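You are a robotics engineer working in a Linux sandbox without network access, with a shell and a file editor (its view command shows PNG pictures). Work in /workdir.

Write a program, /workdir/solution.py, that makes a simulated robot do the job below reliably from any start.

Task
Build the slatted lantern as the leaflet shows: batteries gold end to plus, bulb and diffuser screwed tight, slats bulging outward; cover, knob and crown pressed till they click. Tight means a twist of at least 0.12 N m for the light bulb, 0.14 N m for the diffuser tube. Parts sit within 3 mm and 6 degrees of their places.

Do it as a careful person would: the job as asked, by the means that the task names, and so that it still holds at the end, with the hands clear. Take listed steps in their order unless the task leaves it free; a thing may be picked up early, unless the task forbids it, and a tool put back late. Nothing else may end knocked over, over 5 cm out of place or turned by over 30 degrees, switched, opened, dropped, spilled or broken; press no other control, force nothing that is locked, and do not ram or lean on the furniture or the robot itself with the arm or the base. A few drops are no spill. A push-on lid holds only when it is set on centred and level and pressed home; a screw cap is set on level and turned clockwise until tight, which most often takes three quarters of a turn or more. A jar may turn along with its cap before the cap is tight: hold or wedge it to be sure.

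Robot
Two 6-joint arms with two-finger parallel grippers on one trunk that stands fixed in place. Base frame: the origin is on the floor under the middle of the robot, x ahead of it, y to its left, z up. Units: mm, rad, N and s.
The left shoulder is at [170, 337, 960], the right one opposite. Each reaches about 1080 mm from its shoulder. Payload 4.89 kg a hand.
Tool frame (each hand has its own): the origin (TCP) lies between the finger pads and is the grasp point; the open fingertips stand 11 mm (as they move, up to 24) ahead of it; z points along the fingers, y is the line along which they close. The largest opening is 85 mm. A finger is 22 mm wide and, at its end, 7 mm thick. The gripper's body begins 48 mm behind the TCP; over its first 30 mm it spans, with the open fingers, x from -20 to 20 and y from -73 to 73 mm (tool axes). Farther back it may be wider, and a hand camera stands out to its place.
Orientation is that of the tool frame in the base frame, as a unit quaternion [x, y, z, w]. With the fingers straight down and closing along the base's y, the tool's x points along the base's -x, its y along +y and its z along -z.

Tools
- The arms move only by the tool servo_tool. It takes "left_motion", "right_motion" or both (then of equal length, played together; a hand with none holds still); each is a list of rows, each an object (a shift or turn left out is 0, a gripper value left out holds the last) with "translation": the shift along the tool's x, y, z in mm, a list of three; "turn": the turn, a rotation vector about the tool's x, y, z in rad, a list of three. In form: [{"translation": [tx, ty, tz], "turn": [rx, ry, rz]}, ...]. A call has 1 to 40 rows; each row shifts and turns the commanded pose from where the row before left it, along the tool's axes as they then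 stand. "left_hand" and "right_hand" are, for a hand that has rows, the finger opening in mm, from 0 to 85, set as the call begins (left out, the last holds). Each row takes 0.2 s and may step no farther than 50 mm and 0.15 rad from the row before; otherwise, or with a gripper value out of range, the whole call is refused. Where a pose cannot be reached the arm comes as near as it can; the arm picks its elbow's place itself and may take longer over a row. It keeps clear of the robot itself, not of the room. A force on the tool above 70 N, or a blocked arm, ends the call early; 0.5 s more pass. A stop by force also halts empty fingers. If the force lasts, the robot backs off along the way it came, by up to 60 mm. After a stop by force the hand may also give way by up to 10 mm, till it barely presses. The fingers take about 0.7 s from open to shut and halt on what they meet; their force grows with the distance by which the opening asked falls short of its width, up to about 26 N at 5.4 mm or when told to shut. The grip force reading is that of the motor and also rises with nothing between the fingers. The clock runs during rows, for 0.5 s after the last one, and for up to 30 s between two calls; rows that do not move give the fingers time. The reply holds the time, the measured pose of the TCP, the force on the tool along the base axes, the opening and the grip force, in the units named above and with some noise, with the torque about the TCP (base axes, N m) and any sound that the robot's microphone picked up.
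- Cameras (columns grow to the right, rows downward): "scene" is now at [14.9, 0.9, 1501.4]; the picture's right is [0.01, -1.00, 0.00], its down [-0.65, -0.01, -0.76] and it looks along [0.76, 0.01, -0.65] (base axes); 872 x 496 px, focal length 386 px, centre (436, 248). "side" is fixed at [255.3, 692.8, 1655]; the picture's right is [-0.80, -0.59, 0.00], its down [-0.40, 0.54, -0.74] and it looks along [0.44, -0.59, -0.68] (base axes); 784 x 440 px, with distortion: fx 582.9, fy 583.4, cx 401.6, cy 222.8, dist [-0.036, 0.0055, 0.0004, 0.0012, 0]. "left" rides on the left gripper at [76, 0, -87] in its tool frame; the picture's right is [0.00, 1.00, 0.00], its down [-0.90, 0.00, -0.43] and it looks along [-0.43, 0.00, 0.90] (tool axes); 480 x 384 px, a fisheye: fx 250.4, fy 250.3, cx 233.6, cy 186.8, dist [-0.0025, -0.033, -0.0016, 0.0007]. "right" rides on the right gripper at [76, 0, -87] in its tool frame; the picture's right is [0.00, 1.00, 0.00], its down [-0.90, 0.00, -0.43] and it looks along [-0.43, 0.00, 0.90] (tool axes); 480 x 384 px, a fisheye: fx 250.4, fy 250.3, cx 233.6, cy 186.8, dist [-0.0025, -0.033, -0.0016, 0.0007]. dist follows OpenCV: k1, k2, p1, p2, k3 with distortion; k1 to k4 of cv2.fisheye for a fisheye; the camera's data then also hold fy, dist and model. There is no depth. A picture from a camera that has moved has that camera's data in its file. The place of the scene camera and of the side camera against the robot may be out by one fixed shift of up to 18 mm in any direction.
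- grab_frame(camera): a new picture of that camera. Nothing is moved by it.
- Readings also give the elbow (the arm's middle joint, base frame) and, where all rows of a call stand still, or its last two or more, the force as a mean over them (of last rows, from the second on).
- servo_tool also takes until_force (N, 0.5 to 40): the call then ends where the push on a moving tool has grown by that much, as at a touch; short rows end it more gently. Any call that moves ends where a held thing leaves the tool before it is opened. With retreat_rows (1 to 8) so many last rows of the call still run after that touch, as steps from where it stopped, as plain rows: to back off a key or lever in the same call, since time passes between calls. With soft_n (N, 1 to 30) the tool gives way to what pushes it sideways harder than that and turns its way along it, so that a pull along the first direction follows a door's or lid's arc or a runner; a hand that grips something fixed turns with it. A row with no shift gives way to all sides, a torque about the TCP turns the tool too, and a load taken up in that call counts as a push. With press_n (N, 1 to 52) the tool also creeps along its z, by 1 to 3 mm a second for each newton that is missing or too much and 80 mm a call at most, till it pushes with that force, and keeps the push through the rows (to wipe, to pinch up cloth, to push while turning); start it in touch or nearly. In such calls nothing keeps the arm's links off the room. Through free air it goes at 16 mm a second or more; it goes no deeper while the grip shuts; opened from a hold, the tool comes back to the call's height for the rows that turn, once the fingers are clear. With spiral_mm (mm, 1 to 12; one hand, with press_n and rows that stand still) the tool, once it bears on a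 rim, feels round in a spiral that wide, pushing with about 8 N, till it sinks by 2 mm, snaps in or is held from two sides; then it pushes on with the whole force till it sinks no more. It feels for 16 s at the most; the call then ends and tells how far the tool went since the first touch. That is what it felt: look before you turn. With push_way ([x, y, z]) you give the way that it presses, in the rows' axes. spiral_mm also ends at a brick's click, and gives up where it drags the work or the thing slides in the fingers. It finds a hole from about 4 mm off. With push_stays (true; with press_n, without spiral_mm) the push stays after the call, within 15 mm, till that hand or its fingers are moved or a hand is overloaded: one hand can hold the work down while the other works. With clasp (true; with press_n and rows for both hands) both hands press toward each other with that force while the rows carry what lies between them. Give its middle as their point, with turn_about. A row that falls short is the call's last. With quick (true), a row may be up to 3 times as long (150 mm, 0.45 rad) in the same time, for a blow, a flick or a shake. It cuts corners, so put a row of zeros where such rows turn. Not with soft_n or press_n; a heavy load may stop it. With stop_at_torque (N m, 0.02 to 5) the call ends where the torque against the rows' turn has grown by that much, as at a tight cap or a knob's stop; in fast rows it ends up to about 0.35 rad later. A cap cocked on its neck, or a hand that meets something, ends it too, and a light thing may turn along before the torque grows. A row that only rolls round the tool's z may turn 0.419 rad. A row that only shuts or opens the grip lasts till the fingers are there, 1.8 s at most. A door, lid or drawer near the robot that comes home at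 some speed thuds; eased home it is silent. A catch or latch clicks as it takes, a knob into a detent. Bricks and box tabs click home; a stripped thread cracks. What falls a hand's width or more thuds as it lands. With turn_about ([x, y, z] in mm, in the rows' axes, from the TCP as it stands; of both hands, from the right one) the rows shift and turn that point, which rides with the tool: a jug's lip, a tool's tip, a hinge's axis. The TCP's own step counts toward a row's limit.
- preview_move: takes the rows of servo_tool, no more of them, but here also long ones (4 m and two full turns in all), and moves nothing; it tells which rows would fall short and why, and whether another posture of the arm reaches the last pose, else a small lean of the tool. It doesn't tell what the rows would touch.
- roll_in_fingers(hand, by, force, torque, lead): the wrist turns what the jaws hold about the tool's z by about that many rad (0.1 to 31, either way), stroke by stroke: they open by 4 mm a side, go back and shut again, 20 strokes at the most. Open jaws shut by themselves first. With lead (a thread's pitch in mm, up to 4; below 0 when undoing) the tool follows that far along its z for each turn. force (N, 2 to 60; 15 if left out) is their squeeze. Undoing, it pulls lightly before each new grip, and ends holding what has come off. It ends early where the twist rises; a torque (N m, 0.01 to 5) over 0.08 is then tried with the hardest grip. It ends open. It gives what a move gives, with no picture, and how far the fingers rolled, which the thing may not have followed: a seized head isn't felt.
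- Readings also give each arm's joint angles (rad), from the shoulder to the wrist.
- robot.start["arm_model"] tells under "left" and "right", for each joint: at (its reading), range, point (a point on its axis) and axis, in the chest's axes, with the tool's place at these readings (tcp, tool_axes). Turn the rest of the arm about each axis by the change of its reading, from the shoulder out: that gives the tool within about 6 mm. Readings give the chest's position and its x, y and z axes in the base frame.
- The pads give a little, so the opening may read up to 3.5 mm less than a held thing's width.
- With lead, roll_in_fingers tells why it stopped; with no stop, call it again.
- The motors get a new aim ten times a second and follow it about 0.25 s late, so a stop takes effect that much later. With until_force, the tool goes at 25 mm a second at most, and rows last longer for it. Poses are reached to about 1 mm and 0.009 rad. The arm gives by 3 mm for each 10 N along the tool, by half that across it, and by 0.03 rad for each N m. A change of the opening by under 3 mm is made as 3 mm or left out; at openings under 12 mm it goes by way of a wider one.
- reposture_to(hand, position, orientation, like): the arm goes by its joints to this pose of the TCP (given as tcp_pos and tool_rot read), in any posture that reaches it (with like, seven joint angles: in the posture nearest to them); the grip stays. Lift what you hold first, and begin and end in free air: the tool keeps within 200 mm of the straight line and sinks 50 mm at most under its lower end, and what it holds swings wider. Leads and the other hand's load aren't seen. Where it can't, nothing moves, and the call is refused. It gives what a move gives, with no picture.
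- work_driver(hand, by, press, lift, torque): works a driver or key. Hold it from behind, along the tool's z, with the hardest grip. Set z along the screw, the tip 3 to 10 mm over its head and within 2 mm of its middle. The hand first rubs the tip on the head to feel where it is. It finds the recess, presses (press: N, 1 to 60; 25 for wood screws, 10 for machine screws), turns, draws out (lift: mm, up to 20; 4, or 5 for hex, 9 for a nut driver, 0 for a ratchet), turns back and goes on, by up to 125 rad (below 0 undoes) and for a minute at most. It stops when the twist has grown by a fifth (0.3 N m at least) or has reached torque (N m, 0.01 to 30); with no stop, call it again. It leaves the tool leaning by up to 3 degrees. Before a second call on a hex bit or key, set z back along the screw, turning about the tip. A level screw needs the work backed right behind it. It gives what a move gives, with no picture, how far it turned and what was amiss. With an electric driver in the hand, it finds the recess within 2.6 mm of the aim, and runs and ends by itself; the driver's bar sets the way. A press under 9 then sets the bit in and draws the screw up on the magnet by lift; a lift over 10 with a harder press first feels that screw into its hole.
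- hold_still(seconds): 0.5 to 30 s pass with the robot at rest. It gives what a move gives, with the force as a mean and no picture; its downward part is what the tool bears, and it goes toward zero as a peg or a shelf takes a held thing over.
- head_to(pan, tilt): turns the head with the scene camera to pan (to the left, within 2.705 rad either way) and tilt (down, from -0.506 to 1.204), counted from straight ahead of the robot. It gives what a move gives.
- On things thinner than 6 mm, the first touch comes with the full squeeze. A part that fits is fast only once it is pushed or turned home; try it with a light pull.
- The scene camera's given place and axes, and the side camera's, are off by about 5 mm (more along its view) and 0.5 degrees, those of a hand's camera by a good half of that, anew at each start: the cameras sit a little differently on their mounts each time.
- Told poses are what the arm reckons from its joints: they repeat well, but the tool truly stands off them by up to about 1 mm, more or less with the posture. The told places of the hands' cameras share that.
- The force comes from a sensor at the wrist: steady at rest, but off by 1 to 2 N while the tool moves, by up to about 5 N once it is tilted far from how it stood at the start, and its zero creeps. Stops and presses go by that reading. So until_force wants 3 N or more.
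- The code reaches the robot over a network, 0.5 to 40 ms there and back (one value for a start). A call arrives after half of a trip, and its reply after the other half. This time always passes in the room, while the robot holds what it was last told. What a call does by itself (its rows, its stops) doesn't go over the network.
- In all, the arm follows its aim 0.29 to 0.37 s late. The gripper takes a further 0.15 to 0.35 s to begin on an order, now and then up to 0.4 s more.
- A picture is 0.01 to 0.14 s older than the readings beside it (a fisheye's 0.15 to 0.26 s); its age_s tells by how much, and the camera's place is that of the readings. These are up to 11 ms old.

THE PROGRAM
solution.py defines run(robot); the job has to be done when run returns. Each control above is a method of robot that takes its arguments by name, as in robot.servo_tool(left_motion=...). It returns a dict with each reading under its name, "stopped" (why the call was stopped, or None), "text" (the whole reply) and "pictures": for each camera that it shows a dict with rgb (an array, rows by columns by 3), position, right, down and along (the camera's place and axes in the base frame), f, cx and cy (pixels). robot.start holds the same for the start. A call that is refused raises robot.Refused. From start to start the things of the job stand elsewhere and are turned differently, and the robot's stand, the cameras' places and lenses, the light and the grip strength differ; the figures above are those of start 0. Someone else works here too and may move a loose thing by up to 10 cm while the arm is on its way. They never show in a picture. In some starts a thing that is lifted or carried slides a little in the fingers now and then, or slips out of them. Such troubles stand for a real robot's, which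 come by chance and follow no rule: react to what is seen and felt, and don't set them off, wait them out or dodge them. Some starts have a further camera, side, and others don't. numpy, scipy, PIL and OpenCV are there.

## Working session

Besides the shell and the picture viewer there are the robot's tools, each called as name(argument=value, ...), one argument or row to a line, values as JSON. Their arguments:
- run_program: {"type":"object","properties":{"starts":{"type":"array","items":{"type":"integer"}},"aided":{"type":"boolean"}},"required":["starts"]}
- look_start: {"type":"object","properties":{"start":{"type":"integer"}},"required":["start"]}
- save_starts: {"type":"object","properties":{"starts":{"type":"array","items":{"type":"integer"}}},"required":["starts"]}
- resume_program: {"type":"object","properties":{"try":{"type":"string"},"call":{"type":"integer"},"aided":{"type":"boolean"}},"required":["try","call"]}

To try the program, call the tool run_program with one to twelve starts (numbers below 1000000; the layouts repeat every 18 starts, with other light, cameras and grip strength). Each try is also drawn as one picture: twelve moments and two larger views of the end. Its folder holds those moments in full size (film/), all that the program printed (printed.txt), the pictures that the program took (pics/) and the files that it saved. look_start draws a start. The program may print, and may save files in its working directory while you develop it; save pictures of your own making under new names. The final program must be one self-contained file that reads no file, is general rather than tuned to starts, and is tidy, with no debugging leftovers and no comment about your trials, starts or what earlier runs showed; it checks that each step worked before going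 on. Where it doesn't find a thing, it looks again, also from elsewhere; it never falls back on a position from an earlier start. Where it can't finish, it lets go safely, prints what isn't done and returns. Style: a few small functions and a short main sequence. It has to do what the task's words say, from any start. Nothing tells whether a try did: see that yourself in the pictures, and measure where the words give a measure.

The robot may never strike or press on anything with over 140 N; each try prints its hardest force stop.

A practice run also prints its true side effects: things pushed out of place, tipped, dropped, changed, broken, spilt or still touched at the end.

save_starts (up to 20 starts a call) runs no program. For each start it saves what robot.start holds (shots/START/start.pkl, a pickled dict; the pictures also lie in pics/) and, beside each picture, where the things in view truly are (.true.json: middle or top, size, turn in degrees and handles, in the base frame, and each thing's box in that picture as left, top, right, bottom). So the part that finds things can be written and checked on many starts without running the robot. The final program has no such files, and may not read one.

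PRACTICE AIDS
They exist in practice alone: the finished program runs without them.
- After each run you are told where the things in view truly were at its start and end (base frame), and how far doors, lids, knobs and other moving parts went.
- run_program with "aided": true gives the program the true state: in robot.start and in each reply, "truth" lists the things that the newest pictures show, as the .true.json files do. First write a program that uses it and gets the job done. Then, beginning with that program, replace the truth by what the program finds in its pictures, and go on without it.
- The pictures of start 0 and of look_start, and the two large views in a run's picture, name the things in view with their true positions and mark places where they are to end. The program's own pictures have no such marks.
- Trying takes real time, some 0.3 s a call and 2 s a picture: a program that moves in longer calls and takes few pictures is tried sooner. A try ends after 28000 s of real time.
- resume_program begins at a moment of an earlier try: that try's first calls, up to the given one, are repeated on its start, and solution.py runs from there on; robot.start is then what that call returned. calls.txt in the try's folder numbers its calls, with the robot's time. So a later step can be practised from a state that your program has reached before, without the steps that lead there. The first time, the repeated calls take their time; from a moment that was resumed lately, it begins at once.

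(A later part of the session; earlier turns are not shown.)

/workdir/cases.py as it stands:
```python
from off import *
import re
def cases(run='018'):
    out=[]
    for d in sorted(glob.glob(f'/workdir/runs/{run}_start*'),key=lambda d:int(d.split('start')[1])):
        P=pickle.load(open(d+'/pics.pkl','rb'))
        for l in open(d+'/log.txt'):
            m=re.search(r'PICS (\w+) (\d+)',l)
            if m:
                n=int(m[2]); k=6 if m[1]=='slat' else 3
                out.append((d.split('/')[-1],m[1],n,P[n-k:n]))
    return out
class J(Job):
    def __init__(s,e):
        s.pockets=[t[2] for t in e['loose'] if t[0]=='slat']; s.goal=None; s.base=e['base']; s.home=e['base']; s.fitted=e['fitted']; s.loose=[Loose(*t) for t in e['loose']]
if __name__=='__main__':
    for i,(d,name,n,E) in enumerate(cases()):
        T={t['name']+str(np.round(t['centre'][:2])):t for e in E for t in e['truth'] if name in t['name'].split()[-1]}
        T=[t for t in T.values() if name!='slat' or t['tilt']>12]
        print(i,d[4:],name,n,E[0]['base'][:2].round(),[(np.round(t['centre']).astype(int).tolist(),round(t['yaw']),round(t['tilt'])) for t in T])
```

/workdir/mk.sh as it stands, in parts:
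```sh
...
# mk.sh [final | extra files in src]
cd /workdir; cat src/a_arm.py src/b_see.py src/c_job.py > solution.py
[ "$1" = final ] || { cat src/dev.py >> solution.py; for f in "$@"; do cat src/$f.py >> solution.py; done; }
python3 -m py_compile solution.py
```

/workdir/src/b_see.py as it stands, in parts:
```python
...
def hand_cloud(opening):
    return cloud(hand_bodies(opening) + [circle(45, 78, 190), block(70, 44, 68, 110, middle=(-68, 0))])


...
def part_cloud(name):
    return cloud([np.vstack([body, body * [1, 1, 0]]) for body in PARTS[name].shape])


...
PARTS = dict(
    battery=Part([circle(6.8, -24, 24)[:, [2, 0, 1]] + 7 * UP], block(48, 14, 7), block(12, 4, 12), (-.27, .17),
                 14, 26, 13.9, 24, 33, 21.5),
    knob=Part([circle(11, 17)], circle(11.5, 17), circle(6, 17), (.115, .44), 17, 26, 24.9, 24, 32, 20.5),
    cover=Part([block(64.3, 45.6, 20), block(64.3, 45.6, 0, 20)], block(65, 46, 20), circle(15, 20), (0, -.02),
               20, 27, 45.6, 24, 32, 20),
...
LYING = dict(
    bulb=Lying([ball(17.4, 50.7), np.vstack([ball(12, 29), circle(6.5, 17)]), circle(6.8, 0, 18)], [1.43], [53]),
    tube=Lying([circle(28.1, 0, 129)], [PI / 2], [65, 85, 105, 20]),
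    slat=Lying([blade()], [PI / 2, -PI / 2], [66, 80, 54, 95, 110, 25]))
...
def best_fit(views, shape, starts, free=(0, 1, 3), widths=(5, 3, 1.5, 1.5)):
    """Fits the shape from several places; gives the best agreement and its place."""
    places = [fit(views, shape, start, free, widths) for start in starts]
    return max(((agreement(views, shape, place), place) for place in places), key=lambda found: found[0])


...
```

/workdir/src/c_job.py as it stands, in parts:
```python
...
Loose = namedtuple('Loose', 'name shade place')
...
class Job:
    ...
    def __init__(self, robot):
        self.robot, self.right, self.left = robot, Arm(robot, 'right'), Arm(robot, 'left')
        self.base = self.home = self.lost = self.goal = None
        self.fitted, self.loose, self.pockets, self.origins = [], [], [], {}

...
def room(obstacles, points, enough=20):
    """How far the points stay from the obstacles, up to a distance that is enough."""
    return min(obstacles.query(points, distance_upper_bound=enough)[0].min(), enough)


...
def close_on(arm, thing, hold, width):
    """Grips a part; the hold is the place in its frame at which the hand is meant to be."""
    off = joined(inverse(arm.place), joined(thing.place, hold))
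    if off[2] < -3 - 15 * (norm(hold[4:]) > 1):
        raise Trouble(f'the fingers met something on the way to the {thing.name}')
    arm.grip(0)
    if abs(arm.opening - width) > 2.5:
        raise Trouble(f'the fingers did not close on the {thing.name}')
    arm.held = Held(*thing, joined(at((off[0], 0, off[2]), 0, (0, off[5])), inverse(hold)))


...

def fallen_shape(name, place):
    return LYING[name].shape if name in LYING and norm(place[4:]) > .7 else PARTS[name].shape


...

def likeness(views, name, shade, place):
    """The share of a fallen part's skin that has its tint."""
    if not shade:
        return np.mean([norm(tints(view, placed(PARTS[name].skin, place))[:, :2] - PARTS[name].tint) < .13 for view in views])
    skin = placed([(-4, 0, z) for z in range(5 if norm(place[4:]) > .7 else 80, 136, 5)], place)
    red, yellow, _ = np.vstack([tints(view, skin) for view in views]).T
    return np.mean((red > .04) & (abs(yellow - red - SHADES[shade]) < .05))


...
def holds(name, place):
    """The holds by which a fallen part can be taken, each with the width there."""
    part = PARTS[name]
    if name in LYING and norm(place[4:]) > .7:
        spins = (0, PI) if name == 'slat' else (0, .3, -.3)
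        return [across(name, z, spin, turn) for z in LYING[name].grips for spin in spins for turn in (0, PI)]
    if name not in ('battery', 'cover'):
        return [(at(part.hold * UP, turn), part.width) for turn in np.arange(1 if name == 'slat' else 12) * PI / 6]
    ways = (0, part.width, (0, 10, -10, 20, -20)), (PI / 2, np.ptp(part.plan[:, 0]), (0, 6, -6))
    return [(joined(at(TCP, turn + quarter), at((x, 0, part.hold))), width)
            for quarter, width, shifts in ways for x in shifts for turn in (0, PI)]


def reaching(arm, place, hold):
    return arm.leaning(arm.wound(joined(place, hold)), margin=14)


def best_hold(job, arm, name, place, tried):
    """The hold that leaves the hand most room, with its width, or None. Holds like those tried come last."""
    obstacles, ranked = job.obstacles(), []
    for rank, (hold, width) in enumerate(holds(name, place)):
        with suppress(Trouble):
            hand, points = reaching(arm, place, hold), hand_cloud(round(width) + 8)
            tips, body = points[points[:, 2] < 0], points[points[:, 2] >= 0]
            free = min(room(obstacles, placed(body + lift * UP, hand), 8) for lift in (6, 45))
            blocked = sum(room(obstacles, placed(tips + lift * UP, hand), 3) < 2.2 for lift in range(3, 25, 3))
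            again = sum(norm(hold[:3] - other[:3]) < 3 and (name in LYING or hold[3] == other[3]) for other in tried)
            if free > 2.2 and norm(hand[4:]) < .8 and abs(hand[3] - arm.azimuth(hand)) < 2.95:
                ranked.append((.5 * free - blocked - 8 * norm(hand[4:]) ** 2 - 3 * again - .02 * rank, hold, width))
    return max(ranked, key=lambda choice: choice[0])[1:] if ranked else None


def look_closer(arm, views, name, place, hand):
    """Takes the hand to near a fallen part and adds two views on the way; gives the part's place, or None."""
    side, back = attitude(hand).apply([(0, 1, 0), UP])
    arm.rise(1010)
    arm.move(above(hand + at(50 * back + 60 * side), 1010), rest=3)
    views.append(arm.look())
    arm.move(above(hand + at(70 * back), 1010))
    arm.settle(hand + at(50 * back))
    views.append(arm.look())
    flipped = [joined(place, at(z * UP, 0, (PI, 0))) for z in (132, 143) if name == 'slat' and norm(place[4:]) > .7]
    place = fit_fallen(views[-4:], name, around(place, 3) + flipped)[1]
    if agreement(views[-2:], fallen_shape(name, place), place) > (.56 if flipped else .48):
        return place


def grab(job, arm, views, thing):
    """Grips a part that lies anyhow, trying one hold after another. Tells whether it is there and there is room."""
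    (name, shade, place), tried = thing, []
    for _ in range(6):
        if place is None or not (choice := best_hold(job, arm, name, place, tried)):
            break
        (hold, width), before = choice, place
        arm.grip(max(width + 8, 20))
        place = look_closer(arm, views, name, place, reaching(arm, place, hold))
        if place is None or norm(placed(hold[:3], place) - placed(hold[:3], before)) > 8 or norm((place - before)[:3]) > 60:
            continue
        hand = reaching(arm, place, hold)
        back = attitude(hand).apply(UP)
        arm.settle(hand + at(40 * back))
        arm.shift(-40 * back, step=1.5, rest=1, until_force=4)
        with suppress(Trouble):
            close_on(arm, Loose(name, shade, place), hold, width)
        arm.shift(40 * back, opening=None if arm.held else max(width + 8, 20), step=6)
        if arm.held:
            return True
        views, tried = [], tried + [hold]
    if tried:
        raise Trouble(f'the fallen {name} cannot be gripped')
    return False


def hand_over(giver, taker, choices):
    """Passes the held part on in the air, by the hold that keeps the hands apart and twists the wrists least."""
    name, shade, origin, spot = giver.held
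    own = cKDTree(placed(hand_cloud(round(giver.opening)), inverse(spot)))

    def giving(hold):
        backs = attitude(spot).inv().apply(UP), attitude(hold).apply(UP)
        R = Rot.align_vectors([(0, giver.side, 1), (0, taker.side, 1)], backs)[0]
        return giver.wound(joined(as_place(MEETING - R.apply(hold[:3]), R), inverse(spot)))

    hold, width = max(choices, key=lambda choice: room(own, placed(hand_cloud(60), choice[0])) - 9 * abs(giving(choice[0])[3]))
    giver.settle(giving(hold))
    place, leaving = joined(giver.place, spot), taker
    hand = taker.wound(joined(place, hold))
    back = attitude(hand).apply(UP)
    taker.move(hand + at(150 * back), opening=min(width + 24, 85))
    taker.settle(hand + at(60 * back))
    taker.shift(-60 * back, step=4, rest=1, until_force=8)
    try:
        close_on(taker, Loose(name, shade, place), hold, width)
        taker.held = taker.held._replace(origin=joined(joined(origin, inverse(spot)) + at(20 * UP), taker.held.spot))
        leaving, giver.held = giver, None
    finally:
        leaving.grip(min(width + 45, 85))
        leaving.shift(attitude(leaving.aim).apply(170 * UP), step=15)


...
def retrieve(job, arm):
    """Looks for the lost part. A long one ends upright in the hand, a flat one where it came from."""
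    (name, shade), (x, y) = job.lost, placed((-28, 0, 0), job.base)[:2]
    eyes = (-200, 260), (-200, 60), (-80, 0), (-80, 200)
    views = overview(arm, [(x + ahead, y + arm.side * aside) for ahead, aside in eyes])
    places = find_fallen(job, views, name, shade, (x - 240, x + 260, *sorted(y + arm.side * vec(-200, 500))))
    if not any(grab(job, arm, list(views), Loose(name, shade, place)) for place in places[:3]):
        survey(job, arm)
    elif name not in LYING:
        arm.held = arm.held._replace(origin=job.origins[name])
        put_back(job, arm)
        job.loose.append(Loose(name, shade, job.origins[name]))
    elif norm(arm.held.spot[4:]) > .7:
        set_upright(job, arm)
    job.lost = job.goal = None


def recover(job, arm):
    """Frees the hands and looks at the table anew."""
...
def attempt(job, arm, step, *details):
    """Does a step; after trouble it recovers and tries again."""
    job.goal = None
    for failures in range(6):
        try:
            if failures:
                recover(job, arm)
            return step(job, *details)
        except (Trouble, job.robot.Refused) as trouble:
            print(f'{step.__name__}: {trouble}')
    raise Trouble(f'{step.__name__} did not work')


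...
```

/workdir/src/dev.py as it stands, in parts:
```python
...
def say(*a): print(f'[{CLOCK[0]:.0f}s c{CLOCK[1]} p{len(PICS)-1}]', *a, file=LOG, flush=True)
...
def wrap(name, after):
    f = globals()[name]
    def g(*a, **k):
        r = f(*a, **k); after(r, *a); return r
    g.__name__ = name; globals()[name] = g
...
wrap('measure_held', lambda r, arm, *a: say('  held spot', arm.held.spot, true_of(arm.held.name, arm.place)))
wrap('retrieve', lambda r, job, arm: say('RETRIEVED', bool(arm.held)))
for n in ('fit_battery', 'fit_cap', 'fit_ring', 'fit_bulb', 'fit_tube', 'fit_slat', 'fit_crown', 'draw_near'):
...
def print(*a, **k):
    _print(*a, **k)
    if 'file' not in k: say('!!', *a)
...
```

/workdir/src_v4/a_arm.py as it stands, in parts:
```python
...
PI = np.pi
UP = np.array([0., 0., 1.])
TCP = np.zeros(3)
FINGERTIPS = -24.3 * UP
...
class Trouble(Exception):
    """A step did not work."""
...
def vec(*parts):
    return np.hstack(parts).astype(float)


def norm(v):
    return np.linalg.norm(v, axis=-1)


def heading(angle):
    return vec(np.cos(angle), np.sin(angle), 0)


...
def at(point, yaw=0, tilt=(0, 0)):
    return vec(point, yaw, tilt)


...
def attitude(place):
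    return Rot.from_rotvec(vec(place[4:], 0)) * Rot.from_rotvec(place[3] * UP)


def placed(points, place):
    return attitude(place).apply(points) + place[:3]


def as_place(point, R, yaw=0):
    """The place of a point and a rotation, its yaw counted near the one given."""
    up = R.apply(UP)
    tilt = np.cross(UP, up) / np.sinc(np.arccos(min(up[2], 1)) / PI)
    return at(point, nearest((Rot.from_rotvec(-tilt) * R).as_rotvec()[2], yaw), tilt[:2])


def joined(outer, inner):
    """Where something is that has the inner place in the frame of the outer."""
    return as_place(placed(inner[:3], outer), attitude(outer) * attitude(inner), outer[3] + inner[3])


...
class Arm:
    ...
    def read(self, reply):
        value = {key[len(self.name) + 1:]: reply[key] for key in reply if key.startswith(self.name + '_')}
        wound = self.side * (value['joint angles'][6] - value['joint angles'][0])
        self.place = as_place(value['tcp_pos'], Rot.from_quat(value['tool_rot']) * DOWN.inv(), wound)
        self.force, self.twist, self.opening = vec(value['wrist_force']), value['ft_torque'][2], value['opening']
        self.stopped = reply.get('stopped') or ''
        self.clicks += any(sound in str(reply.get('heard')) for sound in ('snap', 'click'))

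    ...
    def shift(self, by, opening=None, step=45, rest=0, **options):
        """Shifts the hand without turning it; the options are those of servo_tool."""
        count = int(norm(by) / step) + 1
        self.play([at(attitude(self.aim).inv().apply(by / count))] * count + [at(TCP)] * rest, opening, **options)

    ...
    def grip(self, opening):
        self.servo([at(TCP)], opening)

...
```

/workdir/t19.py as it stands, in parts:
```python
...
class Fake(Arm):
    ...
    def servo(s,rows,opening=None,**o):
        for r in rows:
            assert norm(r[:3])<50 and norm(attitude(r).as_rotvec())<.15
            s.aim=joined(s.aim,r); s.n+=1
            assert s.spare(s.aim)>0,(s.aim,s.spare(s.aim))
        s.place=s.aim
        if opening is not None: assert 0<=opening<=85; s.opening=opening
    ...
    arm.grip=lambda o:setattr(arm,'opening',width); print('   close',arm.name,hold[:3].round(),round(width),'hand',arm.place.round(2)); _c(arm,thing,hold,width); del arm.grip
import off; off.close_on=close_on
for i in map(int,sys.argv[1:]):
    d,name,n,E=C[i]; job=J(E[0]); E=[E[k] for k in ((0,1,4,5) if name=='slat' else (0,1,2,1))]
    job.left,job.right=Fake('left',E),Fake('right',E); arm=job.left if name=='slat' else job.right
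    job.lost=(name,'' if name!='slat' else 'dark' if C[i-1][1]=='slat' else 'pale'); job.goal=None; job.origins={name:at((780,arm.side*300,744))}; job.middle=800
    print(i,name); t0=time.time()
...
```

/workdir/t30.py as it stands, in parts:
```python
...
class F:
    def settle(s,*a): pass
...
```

View /workdir/v/a.png

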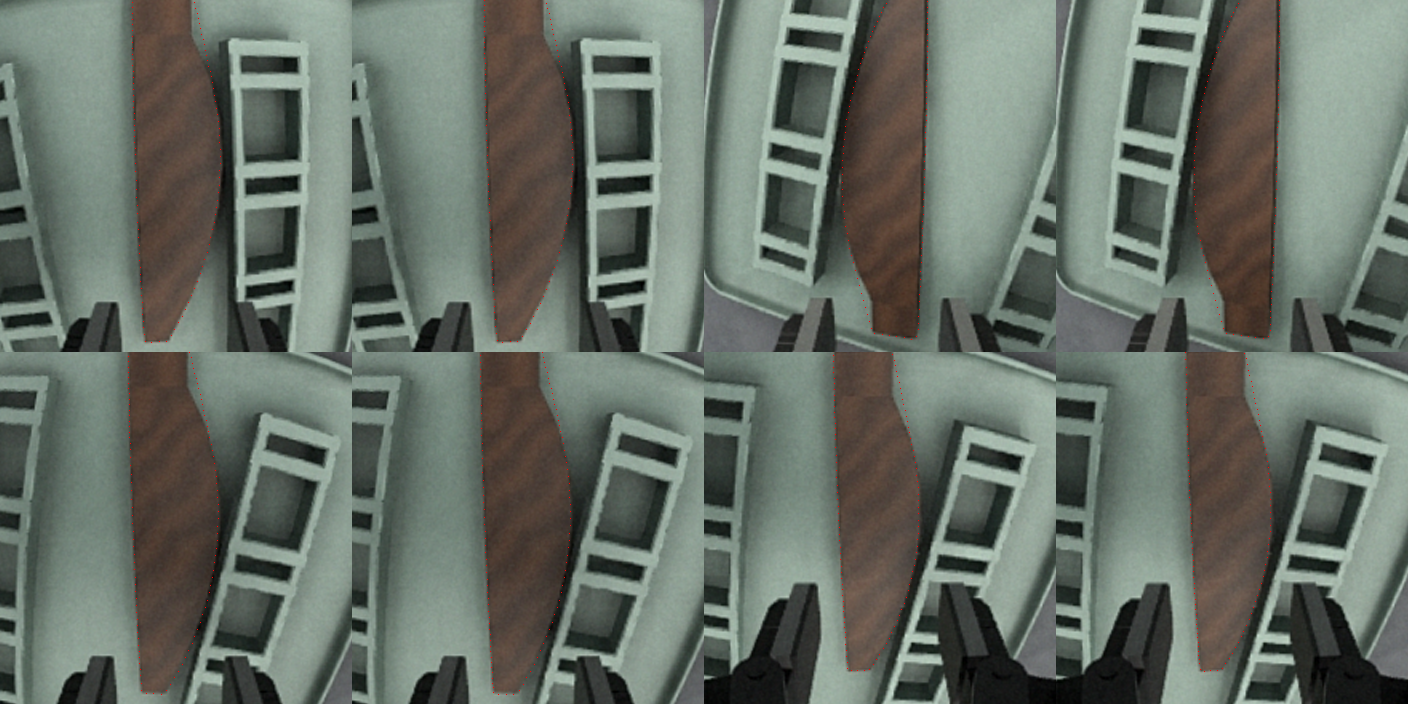

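```bash
cd /workdir && cp -r src src_v5 && python3 - <<'E'
s=open('src/c_job.py').read()
a=s.index('def fallen_shape('); b=s.index('def likeness(')
s=s[:a]+'''def on_its_side(name, place):
    return name in LYING and norm(place[4:]) > .7


def fallen_shape(name, place):
    return LYING[name].shape if on_its_side(name, place) else PARTS[name].shape


def unrolled(place, pivot, axis, up):
    """The place, rolled about an axis of its own until another points upward."""
    R = Rot.align_vectors([attitude(place).apply(axis), UP], [axis, up], [1e3, 1])[0]
    return as_place(placed(pivot, place) - R.apply(pivot), R)


def fit_fallen(views, name, starts):
    """Fits a part in any attitude. A roll about its axis counts only where the views bear it out."""
    shape = fallen_shape(name, starts[0])
    share, place = best_fit(views, shape, starts, range(6))
    if name == 'battery':
        return share, unrolled(place, 7 * UP, heading(0), UP)
    if not on_its_side(name, place):
        return share, place if name in ('cover', 'slat') else at(place[:3], starts[0][3], place[4:])
    face = vec(0, np.sign(attitude(place).apply((0, 1, 0))[2]), 0)
    level = unrolled(place, vec(-10 * (name == 'slat'), 0, 66), UP, face)
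    level = best_fit(views, shape, [level], (0, 1, 2, 4, 5), (2, 1.5))
    return level if name != 'slat' or level[0] > share - .04 else (share, place)


'''+s[b:]
s=s.replace("range(5 if norm(place[4:]) > .7 else 80, 136, 5)","range(5 if on_its_side(name, place) else 80, 136, 5)")
s=s.replace("""    if name in LYING and norm(place[4:]) > .7:
        spins = (0, PI) if name == 'slat' else (0, .3, -.3)
""","""    if on_its_side(name, place):
        spins = (0, PI) if name == 'slat' else (0, PI, .3, -.3, PI + .3, PI - .3)
""")
s=s.replace("if name == 'slat' and norm(place[4:]) > .7]","if name == 'slat' and on_its_side(name, place)]")
s=s.replace("    elif norm(arm.held.spot[4:]) > .7:","    elif on_its_side(name, arm.held.spot):")
s=s.replace("def best_hold(job, arm, name, place, tried):","def best_hold(job, arm, name, place):").replace("for other in tried)","for other in job.tried)")
a=s.index('def grab('); b=s.index('def hand_over(')
s=s[:a]+'''def drag_free(job, arm, place, hold):
    """Draws a slat that lies hemmed in toward the open, with the fingertips on its face."""
    point, obstacles = placed(hold[:3] * [1, 0, 1], place), job.obstacles()
    hand, face = joined(at(point, arm.aim[3], arm.aim[4:]), at(-FINGERTIPS)), placed(part_cloud('slat'), place)[::9]
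    walls = cKDTree(obstacles.data[obstacles.data[:, 2] > point[2] - 1, :2])

    def worth(way):
        free = np.minimum(walls.query((face + way)[:, :2])[0], 20) + np.minimum(walls.query((face + way / 2)[:, :2])[0], 3)
        clear = room(obstacles, placed(hand_cloud(0) + 8 * UP, hand) + way, 4)
        return free.mean() + 3 * clear - ((point[0] + way[0] - job.middle) / 80) ** 2

    arm.grip(0)
    arm.settle(hand + at(12 * UP))
    arm.shift(-16 * UP, step=1.5, until_force=4)
    if arm.stopped:
        arm.shift(max([24 * heading(a) for a in np.arange(12) * PI / 6], key=worth), step=2, press_n=5)
    arm.shift(30 * UP, step=8)


def grab(job, arm, views, thing):
    """Grips a part that lies anyhow. Tells whether it is there, with room for the hand."""
    name, shade, place = thing
    for _ in range(2):
        choice, before = best_hold(job, arm, name, place), place
        if choice is None:
            return False
        hold, width = choice
        arm.grip(max(width + 8, 20))
        place = look_closer(arm, views, name, place, reaching(arm, place, hold))
        if place is None:
            return False
        if norm(placed(hold[:3], place) - placed(hold[:3], before)) < 8 and norm((place - before)[:3]) < 60:
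            break
    else:
        return False
    hand = reaching(arm, place, hold)
    back = attitude(hand).apply(UP)
    arm.settle(hand + at(40 * back))
    arm.shift(-40 * back, step=1.5, rest=1, until_force=4)
    job.tried.append(hold)
    try:
        close_on(arm, Loose(name, shade, place), hold, width)
    except Trouble:
        arm.shift(30 * back, opening=max(width + 8, 20), step=6)
        if name == 'slat' and on_its_side(name, place):
            drag_free(job, arm, place, hold)
        raise
    arm.shift(40 * back, step=6)
    return True


'''+s[b:]
s=s.replace("if off[2] < -3 - 15 * (norm(hold[4:]) > 1):","if off[2] < (-12.5 if on_its_side(thing.name, hold) else -3):")
s=s.replace("self.fitted, self.loose, self.pockets, self.origins = [], [], [], {}","self.fitted, self.loose, self.pockets, self.tried, self.origins = [], [], [], [], {}")
s=s.replace("    job.lost = job.goal = None\n\n\ndef recover","    job.lost, job.goal, job.tried = None, None, []\n\n\ndef recover")
s=s.replace("for failures in range(6):","for failures in range(10):")
open('src/c_job.py','w').write(s)
s=open('src/dev.py').read()
s=s.replace("wrap('retrieve'","wrap('drag_free', lambda r, job, arm, place, hold: say('  dragged', placed(hold[:3] * [1, 0, 1], place).round(), 'to', arm.place[:2].round()))\nwrap('retrieve'")
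open('src/dev.py','w').write(s)
s=open('cases.py').read()
s=s.replace("s.goal=None","s.goal=None; s.tried=[]")
open('cases.py','w').write(s)
s=open('t19.py').read()
s=s.replace("import off; off.close_on=close_on","""import off; off.close_on=close_on
if 'drag' in sys.argv:
    sys.argv.remove('drag')
    def bad(arm,*a): arm.stopped='x'; arm.play=lambda rows,o=None,**k:(arm.servo(rows,o),k and print('   ',k,arm.place[:3])); raise Trouble('met')
    off.close_on=bad; Fake.move=lambda s,*p,**k:(setattr(s,'aim',joined(p[-1],at(-k.get('tip',TCP)))),setattr(s,'place',s.aim))""")
open('t19.py','w').write(s)
E
export OMP_NUM_THREADS=1; python3 t19.py 0 7 8 5 42 25 26 > o1.txt 2>&1 & python3 t19.py drag 5 42 > o2.txt 2>&1; wait; cat o1.txt o2.txt
```

```text
0 battery
   close right [20.  0. 26.] 14 hand [760.1   32.51 787.63   1.77  -0.04  -0.01]
  -> None [ 800. -300.  965.    0.    0.    0.] 191 0 6
7 knob
   close right [ 0.  0. 26.] 25 hand [ 663.38 -165.19  765.49   -0.      0.06   -0.19]
  -> None [ 780. -300.  965.   -0.    0.   -0.] 156 0 4
8 cover
   close right [ 0.  0. 27.] 65 hand [931.73 -72.03 783.84  -1.42   0.47  -0.67]
  -> None [ 780.  -300.   965.    -1.6    0.    -0. ] 203 0 14
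5 slat
   close left [-9. 10. 25.] 28 hand [885.44 194.52 770.5    1.81   0.08   0.18]
   close right [10.  0. 70.] 5 hand [ 640.      0.   1070.      0.01    0.79    0.  ]
   close left [  0.   0. 129.] 5 hand [ 640.      0.   1070.     -1.57   -0.79    0.  ]
  -> [  -0.    0. -129.    0.    0.    0.] [ 640.   -0. 1070.   -0.    0.   -0.] 205 72 15
42 slat
   close left [-10.  10.  66.] 31 hand [945.17 100.96 750.89   2.04   0.01  -0.14]
   close right [10.  0. 20.] 5 hand [ 640.     -0.   1070.      0.12    0.79   -0.  ]
   close left [  0.   0. 129.] 5 hand [ 640.     -0.   1070.     -1.57   -0.79    0.  ]
  -> [  -0.    0. -129.    0.    0.    0.] [ 640.   -0. 1070.   -0.    0.   -0.] 209 72 15
25 bulb
   close right [-0. 10. 53.] 35 hand [ 854.69 -108.83  768.95    0.61    0.12   -0.12]
   close left [10. -0.  7.] 14 hand [ 640.      0.   1070.      0.     -0.79    0.  ]
   close right [ 0.  0. 48.] 34 hand [ 640.      0.   1070.     -1.57    0.79    0.  ]
  -> [  0.     0.   -48.    -3.14   0.    -0.  ] [ 640.   -0. 1070.   -0.   -0.    0.] 190 71 17
26 tube
   close right [ 0. 10. 65.] 56 hand [ 946.13 -100.01  786.48   -1.57   -0.09   -0.18]
   close left [10.  0. 19.] 56 hand [ 640.      0.   1070.     -0.04   -0.79    0.  ]
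   close right [  0.   0. 110.] 56 hand [ 640.     -0.   1070.      1.57    0.79   -0.  ]
  -> [   0.    0. -110.    0.    0.    0.] [ 640.    0. 1070.   -0.   -0.   -0.] 204 71 16
5 slat
    {'until_force': 4} [888.02 193.32 780.52]
Traceback (most recent call last):
  File "<string>", line 719, in grab
  File "/workdir/t19.py", line 24, in bad
    def bad(arm,*a): arm.stopped='x'; arm.play=lambda rows,o=None,**k:(arm.servo(rows,o),k and print('   ',k,arm.place[:3])); raise Trouble('met')
                                                                                                                              ^^^^^^^^^^^^^^^^^^^^
off.Trouble: met

During handling of the above exception, another exception occurred:

Traceback (most recent call last):
  File "/workdir/t19.py", line 31, in <module>
    try: retrieve(job,arm)
         ~~~~~~~~^^^^^^^^^
  File "<string>", line 792, in retrieve
  File "<string>", line 792, in <genexpr>
  File "<string>", line 723, in grab
  File "<string>", line 693, in drag_free
  File "<string>", line 172, in shift
  File "/workdir/t19.py", line 24, in <lambda>
    def bad(arm,*a): arm.stopped='x'; arm.play=lambda rows,o=None,**k:(arm.servo(rows,o),k and print('   ',k,arm.place[:3])); raise Trouble('met')
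                                                                       ~~~~~~~~~^^^^^^^^
  File "/workdir/t19.py", line 13, in servo
    assert s.spare(s.aim)>0,(s.aim,s.spare(s.aim))
           ^^^^^^^^^^^^^^^^
AssertionError: (array([899.21, 186.86, 780.52,   1.81,   0.09,   0.2 ]), np.float64(-0.8083676761710876))
```

```bash
cd /workdir && for s in 36 37 38 39 40 41 42 43 44 45 46 47; do f=runs/022_start$s/log.txt; echo "$s NOT:$(grep -c 'NOT in' $f) dips:$(grep -c '  dip' $f) LOST:$(grep -c LOST $f) twist:$(grep twist $f | awk '{printf "%s ",$NF}') pressed4:$(grep 'pressed 4 ' $f | awk '{printf "%s ",$NF}') snaps:$(grep -cE 'snap|click' $f) thud:$(grep -c thud $f) crown:$(grep pressed $f | tail -1 | cut -d']' -f2) slides:$(grep touch $f | sed 's/.*\[//; s/\].*//' | awk '$3>3.5{printf "%s ",$3}')"; done
```

```text
36 NOT:0 dips:19 LOST:0 twist:13.561 0.2 12.235 0.18  pressed4:-1.3 -1.0  snaps:5 thud:0 crown:   pressed 16 off -0.4 slides:
37 NOT:0 dips:15 LOST:0 twist:13.177 0.23 12.113 0.22  pressed4:-0.4 -0.7  snaps:5 thud:0 crown:   pressed 16 off 0.2 slides:
38 NOT:0 dips:16 LOST:0 twist:13.526 0.21 12.043 0.22  pressed4:-0.4 -0.1  snaps:5 thud:0 crown:   pressed 16 off 0.7 slides:
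39 NOT:0 dips:15 LOST:0 twist:13.526 0.08 0.0 0.21 12.2 0.19  pressed4:-1.2 -1.0  snaps:5 thud:0 crown:   pressed 16 off -0.3 slides:
40 NOT:0 dips:15 LOST:0 twist:13.526 0.1 0.0 0.22 12.217 0.18  pressed4:-0.6 -0.4  snaps:5 thud:0 crown:   pressed 16 off 0.5 slides:
41 NOT:0 dips:16 LOST:0 twist:13.544 0.12 0.0 0.2 12.235 0.22  pressed4:-0.9 -0.7  snaps:5 thud:0 crown:   pressed 16 off -0.3 slides:
42 NOT:0 dips:15 LOST:0 twist:13.526 0.13 0.0 0.21 12.479 0.25  pressed4:-0.4 -0.6  snaps:5 thud:0 crown:   pressed 16 off 0.3 slides:
43 NOT:0 dips:21 LOST:0 twist:13.177 0.17 0.0 0.2 11.903 0.21  pressed4:0.2 0.5  snaps:4 thud:0 crown:   pressed 4 off 0.5 slides:20. 4.4 3.9 21. 4.3 
44 NOT:1 dips:20 LOST:1 twist:13.142 0.22 12.27 0.21  pressed4:-0.8 -0.8  snaps:6 thud:0 crown:   pressed 16 off -0.0 slides:3.6 
45 NOT:0 dips:27 LOST:0 twist:13.561 0.19 12.235 0.21  pressed4:0.1 0.6  snaps:5 thud:0 crown:   pressed 16 off 1.0 slides:8. 28.8 
46 NOT:0 dips:15 LOST:0 twist:13.177 0.09 0.0 0.23 12.287 0.0 0.0 0.23  pressed4:-0.1 0.5  snaps:5 thud:0 crown:   pressed 16 off 1.0 slides:
47 NOT:0 dips:33 LOST:0 twist:13.544 0.18 12.06 0.21  pressed4:-0.8 -0.5  snaps:5 thud:0 crown:   pressed 16 off 0.0 slides:
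```

```bash
cd /workdir && wc -l src/*.py && cat mk.sh && cat src/a_arm.py
```

```text
  199 src/a_arm.py
  282 src/b_see.py
  866 src/c_job.py
   75 src/dev.py
   16 src/drop.py
   35 src/expA.py
   37 src/expB.py
 1510 total
#!/bin/sh
# mk.sh [final | extra files in src]
cd /workdir; cat src/a_arm.py src/b_see.py src/c_job.py > solution.py
[ "$1" = final ] || { cat src/dev.py >> solution.py; for f in "$@"; do cat src/$f.py >> solution.py; done; }
python3 -m py_compile solution.py
"""Builds the slatted lantern: the right hand fits the parts from the tray, the left hand the slats.

Lengths are in mm, angles in rad. The hand frame has the base's axes when the fingers point down and close
along y. A place is (x, y, z, yaw, tilt about x, tilt about y); that of a part is the middle of its underside.
"""
from collections import namedtuple
from contextlib import suppress
from functools import lru_cache

import cv2
import numpy as np
from scipy.optimize import least_squares
from scipy.sparse.csgraph import dijkstra
from scipy.spatial import ConvexHull, cKDTree
from scipy.spatial.transform import Rotation as Rot

PI = np.pi
UP = np.array([0., 0., 1.])
TCP = np.zeros(3)
FINGERTIPS = -24.3 * UP
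DOWN = Rot.from_quat([0, 1, 0, 0])
CAMERA, CAMERA_AXES = np.array([-76., 0., 87.]), DOWN * Rot.from_euler('YZ', [-.4445, PI / 2])
TABLE, TRAY, CEILING = 740, 4, 965


class Trouble(Exception):
    """A step did not work."""


# ---------------------------------------------------------------- geometry

def vec(*parts):
    return np.hstack(parts).astype(float)


def norm(v):
    return np.linalg.norm(v, axis=-1)


def heading(angle):
    return vec(np.cos(angle), np.sin(angle), 0)


def nearest(angle, to, period=2 * PI):
    """The angle, give or take whole periods, that lies nearest to another."""
    return angle + period * np.round((to - angle) / period)


def at(point, yaw=0, tilt=(0, 0)):
    return vec(point, yaw, tilt)


def above(place, z):
    return vec(place[:2], z, place[3:])


def attitude(place):
    return Rot.from_rotvec(vec(place[4:], 0)) * Rot.from_rotvec(place[3] * UP)


def placed(points, place):
    return attitude(place).apply(points) + place[:3]


def as_place(point, R, yaw=0):
    """The place of a point and a rotation, its yaw counted near the one given."""
    up = R.apply(UP)
    tilt = np.cross(UP, up) / np.sinc(np.arccos(min(up[2], 1)) / PI)
    return at(point, nearest((Rot.from_rotvec(-tilt) * R).as_rotvec()[2], yaw), tilt[:2])


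def joined(outer, inner):
    """Where something is that has the inner place in the frame of the outer."""
    return as_place(placed(inner[:3], outer), attitude(outer) * attitude(inner), outer[3] + inner[3])


def inverse(place):
    back = attitude(place).inv()
    return as_place(-back.apply(place[:3]), back, -place[3])


# ---------------------------------------------------------------- the arms

class Arm:
    """One arm. It takes a tip, which is a point of the hand frame, to places."""

    def __init__(self, robot, name):
        self.robot, self.name, self.side = robot, name, 1 if name == 'left' else -1
        self.root = vec(robot.start['arm_model'][name]['point'][0]) + robot.start['chest position']
        self.mount, self.held, self.clicks = np.zeros(6), None, 0
        self.read(robot.start)
        self.aim = self.place

    def read(self, reply):
        value = {key[len(self.name) + 1:]: reply[key] for key in reply if key.startswith(self.name + '_')}
        wound = self.side * (value['joint angles'][6] - value['joint angles'][0])
        self.place = as_place(value['tcp_pos'], Rot.from_quat(value['tool_rot']) * DOWN.inv(), wound)
        self.force, self.twist, self.opening = vec(value['wrist_force']), value['ft_torque'][2], value['opening']
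        self.stopped = reply.get('stopped') or ''
        self.clicks += any(sound in str(reply.get('heard')) for sound in ('snap', 'click'))

    def azimuth(self, point):
        x, y = point[:2] - self.root[:2]
        return np.arctan2(y, x) + self.side * np.arcsin(134 / np.hypot(x, y))

    def wound(self, place):
        """The place with its yaw counted within the last joint's range."""
        return at(place[:3], nearest(place[3], self.azimuth(place)), place[4:])

    def spare(self, place, tip=TCP):
        """How much of the reach is left with the tip at a place."""
        wrist, fingers = placed(242 * UP - tip, place), attitude(place).apply(-UP)
        across = heading(self.azimuth(wrist) + PI / 2)
        link = np.cross(fingers, across)
        return 817 - norm(np.cross(wrist - 100 * link / norm(link) - self.root, across))

    def leaning(self, place, tip=TCP, way=None, margin=6):
        """The place, with the fingers leant outward, or along a given way, as far as it takes to reach it."""
        axis = heading((self.azimuth(place) if way is None else way) - PI / 2)[:2]
        for lean in np.arange(0, .7, .01):
            leant = at(place[:3], place[3], place[4:] + lean * axis)
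            if self.spare(leant, tip) > margin:
                return leant
        raise Trouble(f'the {self.name} arm cannot reach {place[:3].round()}')

    def servo(self, rows, opening=None, **options):
        """Plays rows, given as places in the frame of the hand as it then stands."""
        motion = [dict(translation=DOWN.apply(row[:3]).tolist(), turn=DOWN.apply(attitude(row).as_rotvec()).tolist())
                  for row in rows]
        if opening is not None:
            options[self.name + '_hand'] = opening
        reply = self.robot.servo_tool(**{self.name + '_motion': motion}, **options)
        self.read(reply)
        for row in rows:
            self.aim = joined(self.aim, row)
        if self.stopped or 'press_n' in options or 'out of reach' in reply['text']:
            self.aim = self.place
        if self.held is not None and 'left the tool' in self.stopped:
            raise Trouble(f'the {self.held.name} slipped out of the fingers')

    def play(self, rows, opening=None, **options):
        """Plays any number of rows, until something stops them."""
        for i in range(0, len(rows), 40):
            self.servo(rows[i:i + 40], opening, **options)
            if self.stopped:
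                return

    def rows(self, start, end, tip, step):
        """Rows that take the tip along a straight line, and the place of the hand after them."""
        count = int(max(norm((end - joined(start, at(tip)))[:3]) / step, norm((end - start)[3:]) / .14)) + 1
        while True:
            line = np.linspace(joined(start, at(tip)), end, count + 1)[1:]
            path = [start] + [joined(self.leaning(place, tip), at(-tip)) for place in line]
            rows = [joined(inverse(a), b) for a, b in zip(path, path[1:])]
            if all(norm(row[:3]) < 48 and norm(row[3:]) < .145 for row in rows):
                return rows, path[-1]
            count += 1 + count // 5

    def move(self, *places, tip=TCP, opening=None, step=45, rest=0):
        """Takes the tip through places in free air."""
        rows, start = [], self.aim
        for place in places:
            more, start = self.rows(start, place, tip, step)
            rows += more
        self.play(rows + [at(TCP)] * rest, opening)
        if self.stopped:
            raise Trouble(f'the {self.name} hand was stopped: {self.stopped}')

    def shift(self, by, opening=None, step=45, rest=0, **options):
        """Shifts the hand without turning it; the options are those of servo_tool."""
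        count = int(norm(by) / step) + 1
        self.play([at(attitude(self.aim).inv().apply(by / count))] * count + [at(TCP)] * rest, opening, **options)

    def settle(self, place, tip=TCP):
        """Moves in free air, then corrects by the readings until the tip is at the place."""
        self.move(place, tip=tip, rest=2)
        if norm((self.place - self.aim)[3:]) > .008:
            self.aim = self.place
            self.move(place, tip=tip, rest=2)
        for _ in range(4):
            miss = place[:3] - placed(tip, self.place)
            if norm(miss * [1, 1, .4]) < .3:
                break
            self.shift(miss, rest=2)
        self.aim = self.aim + at(placed(tip, self.place) - placed(tip, self.aim))

    def rise(self, z=CEILING):
        if self.aim[2] < z - 1:
            self.move(above(self.aim, z))

    def grip(self, opening):
        self.servo([at(TCP)], opening)

    def look(self):
        return View(self.robot.grab_frame(camera=self.name)['pictures'][self.name], self.mount, self.opening)

    def park(self):
        self.rise()
        self.move(at((450, self.side * 450, 1050)))
```

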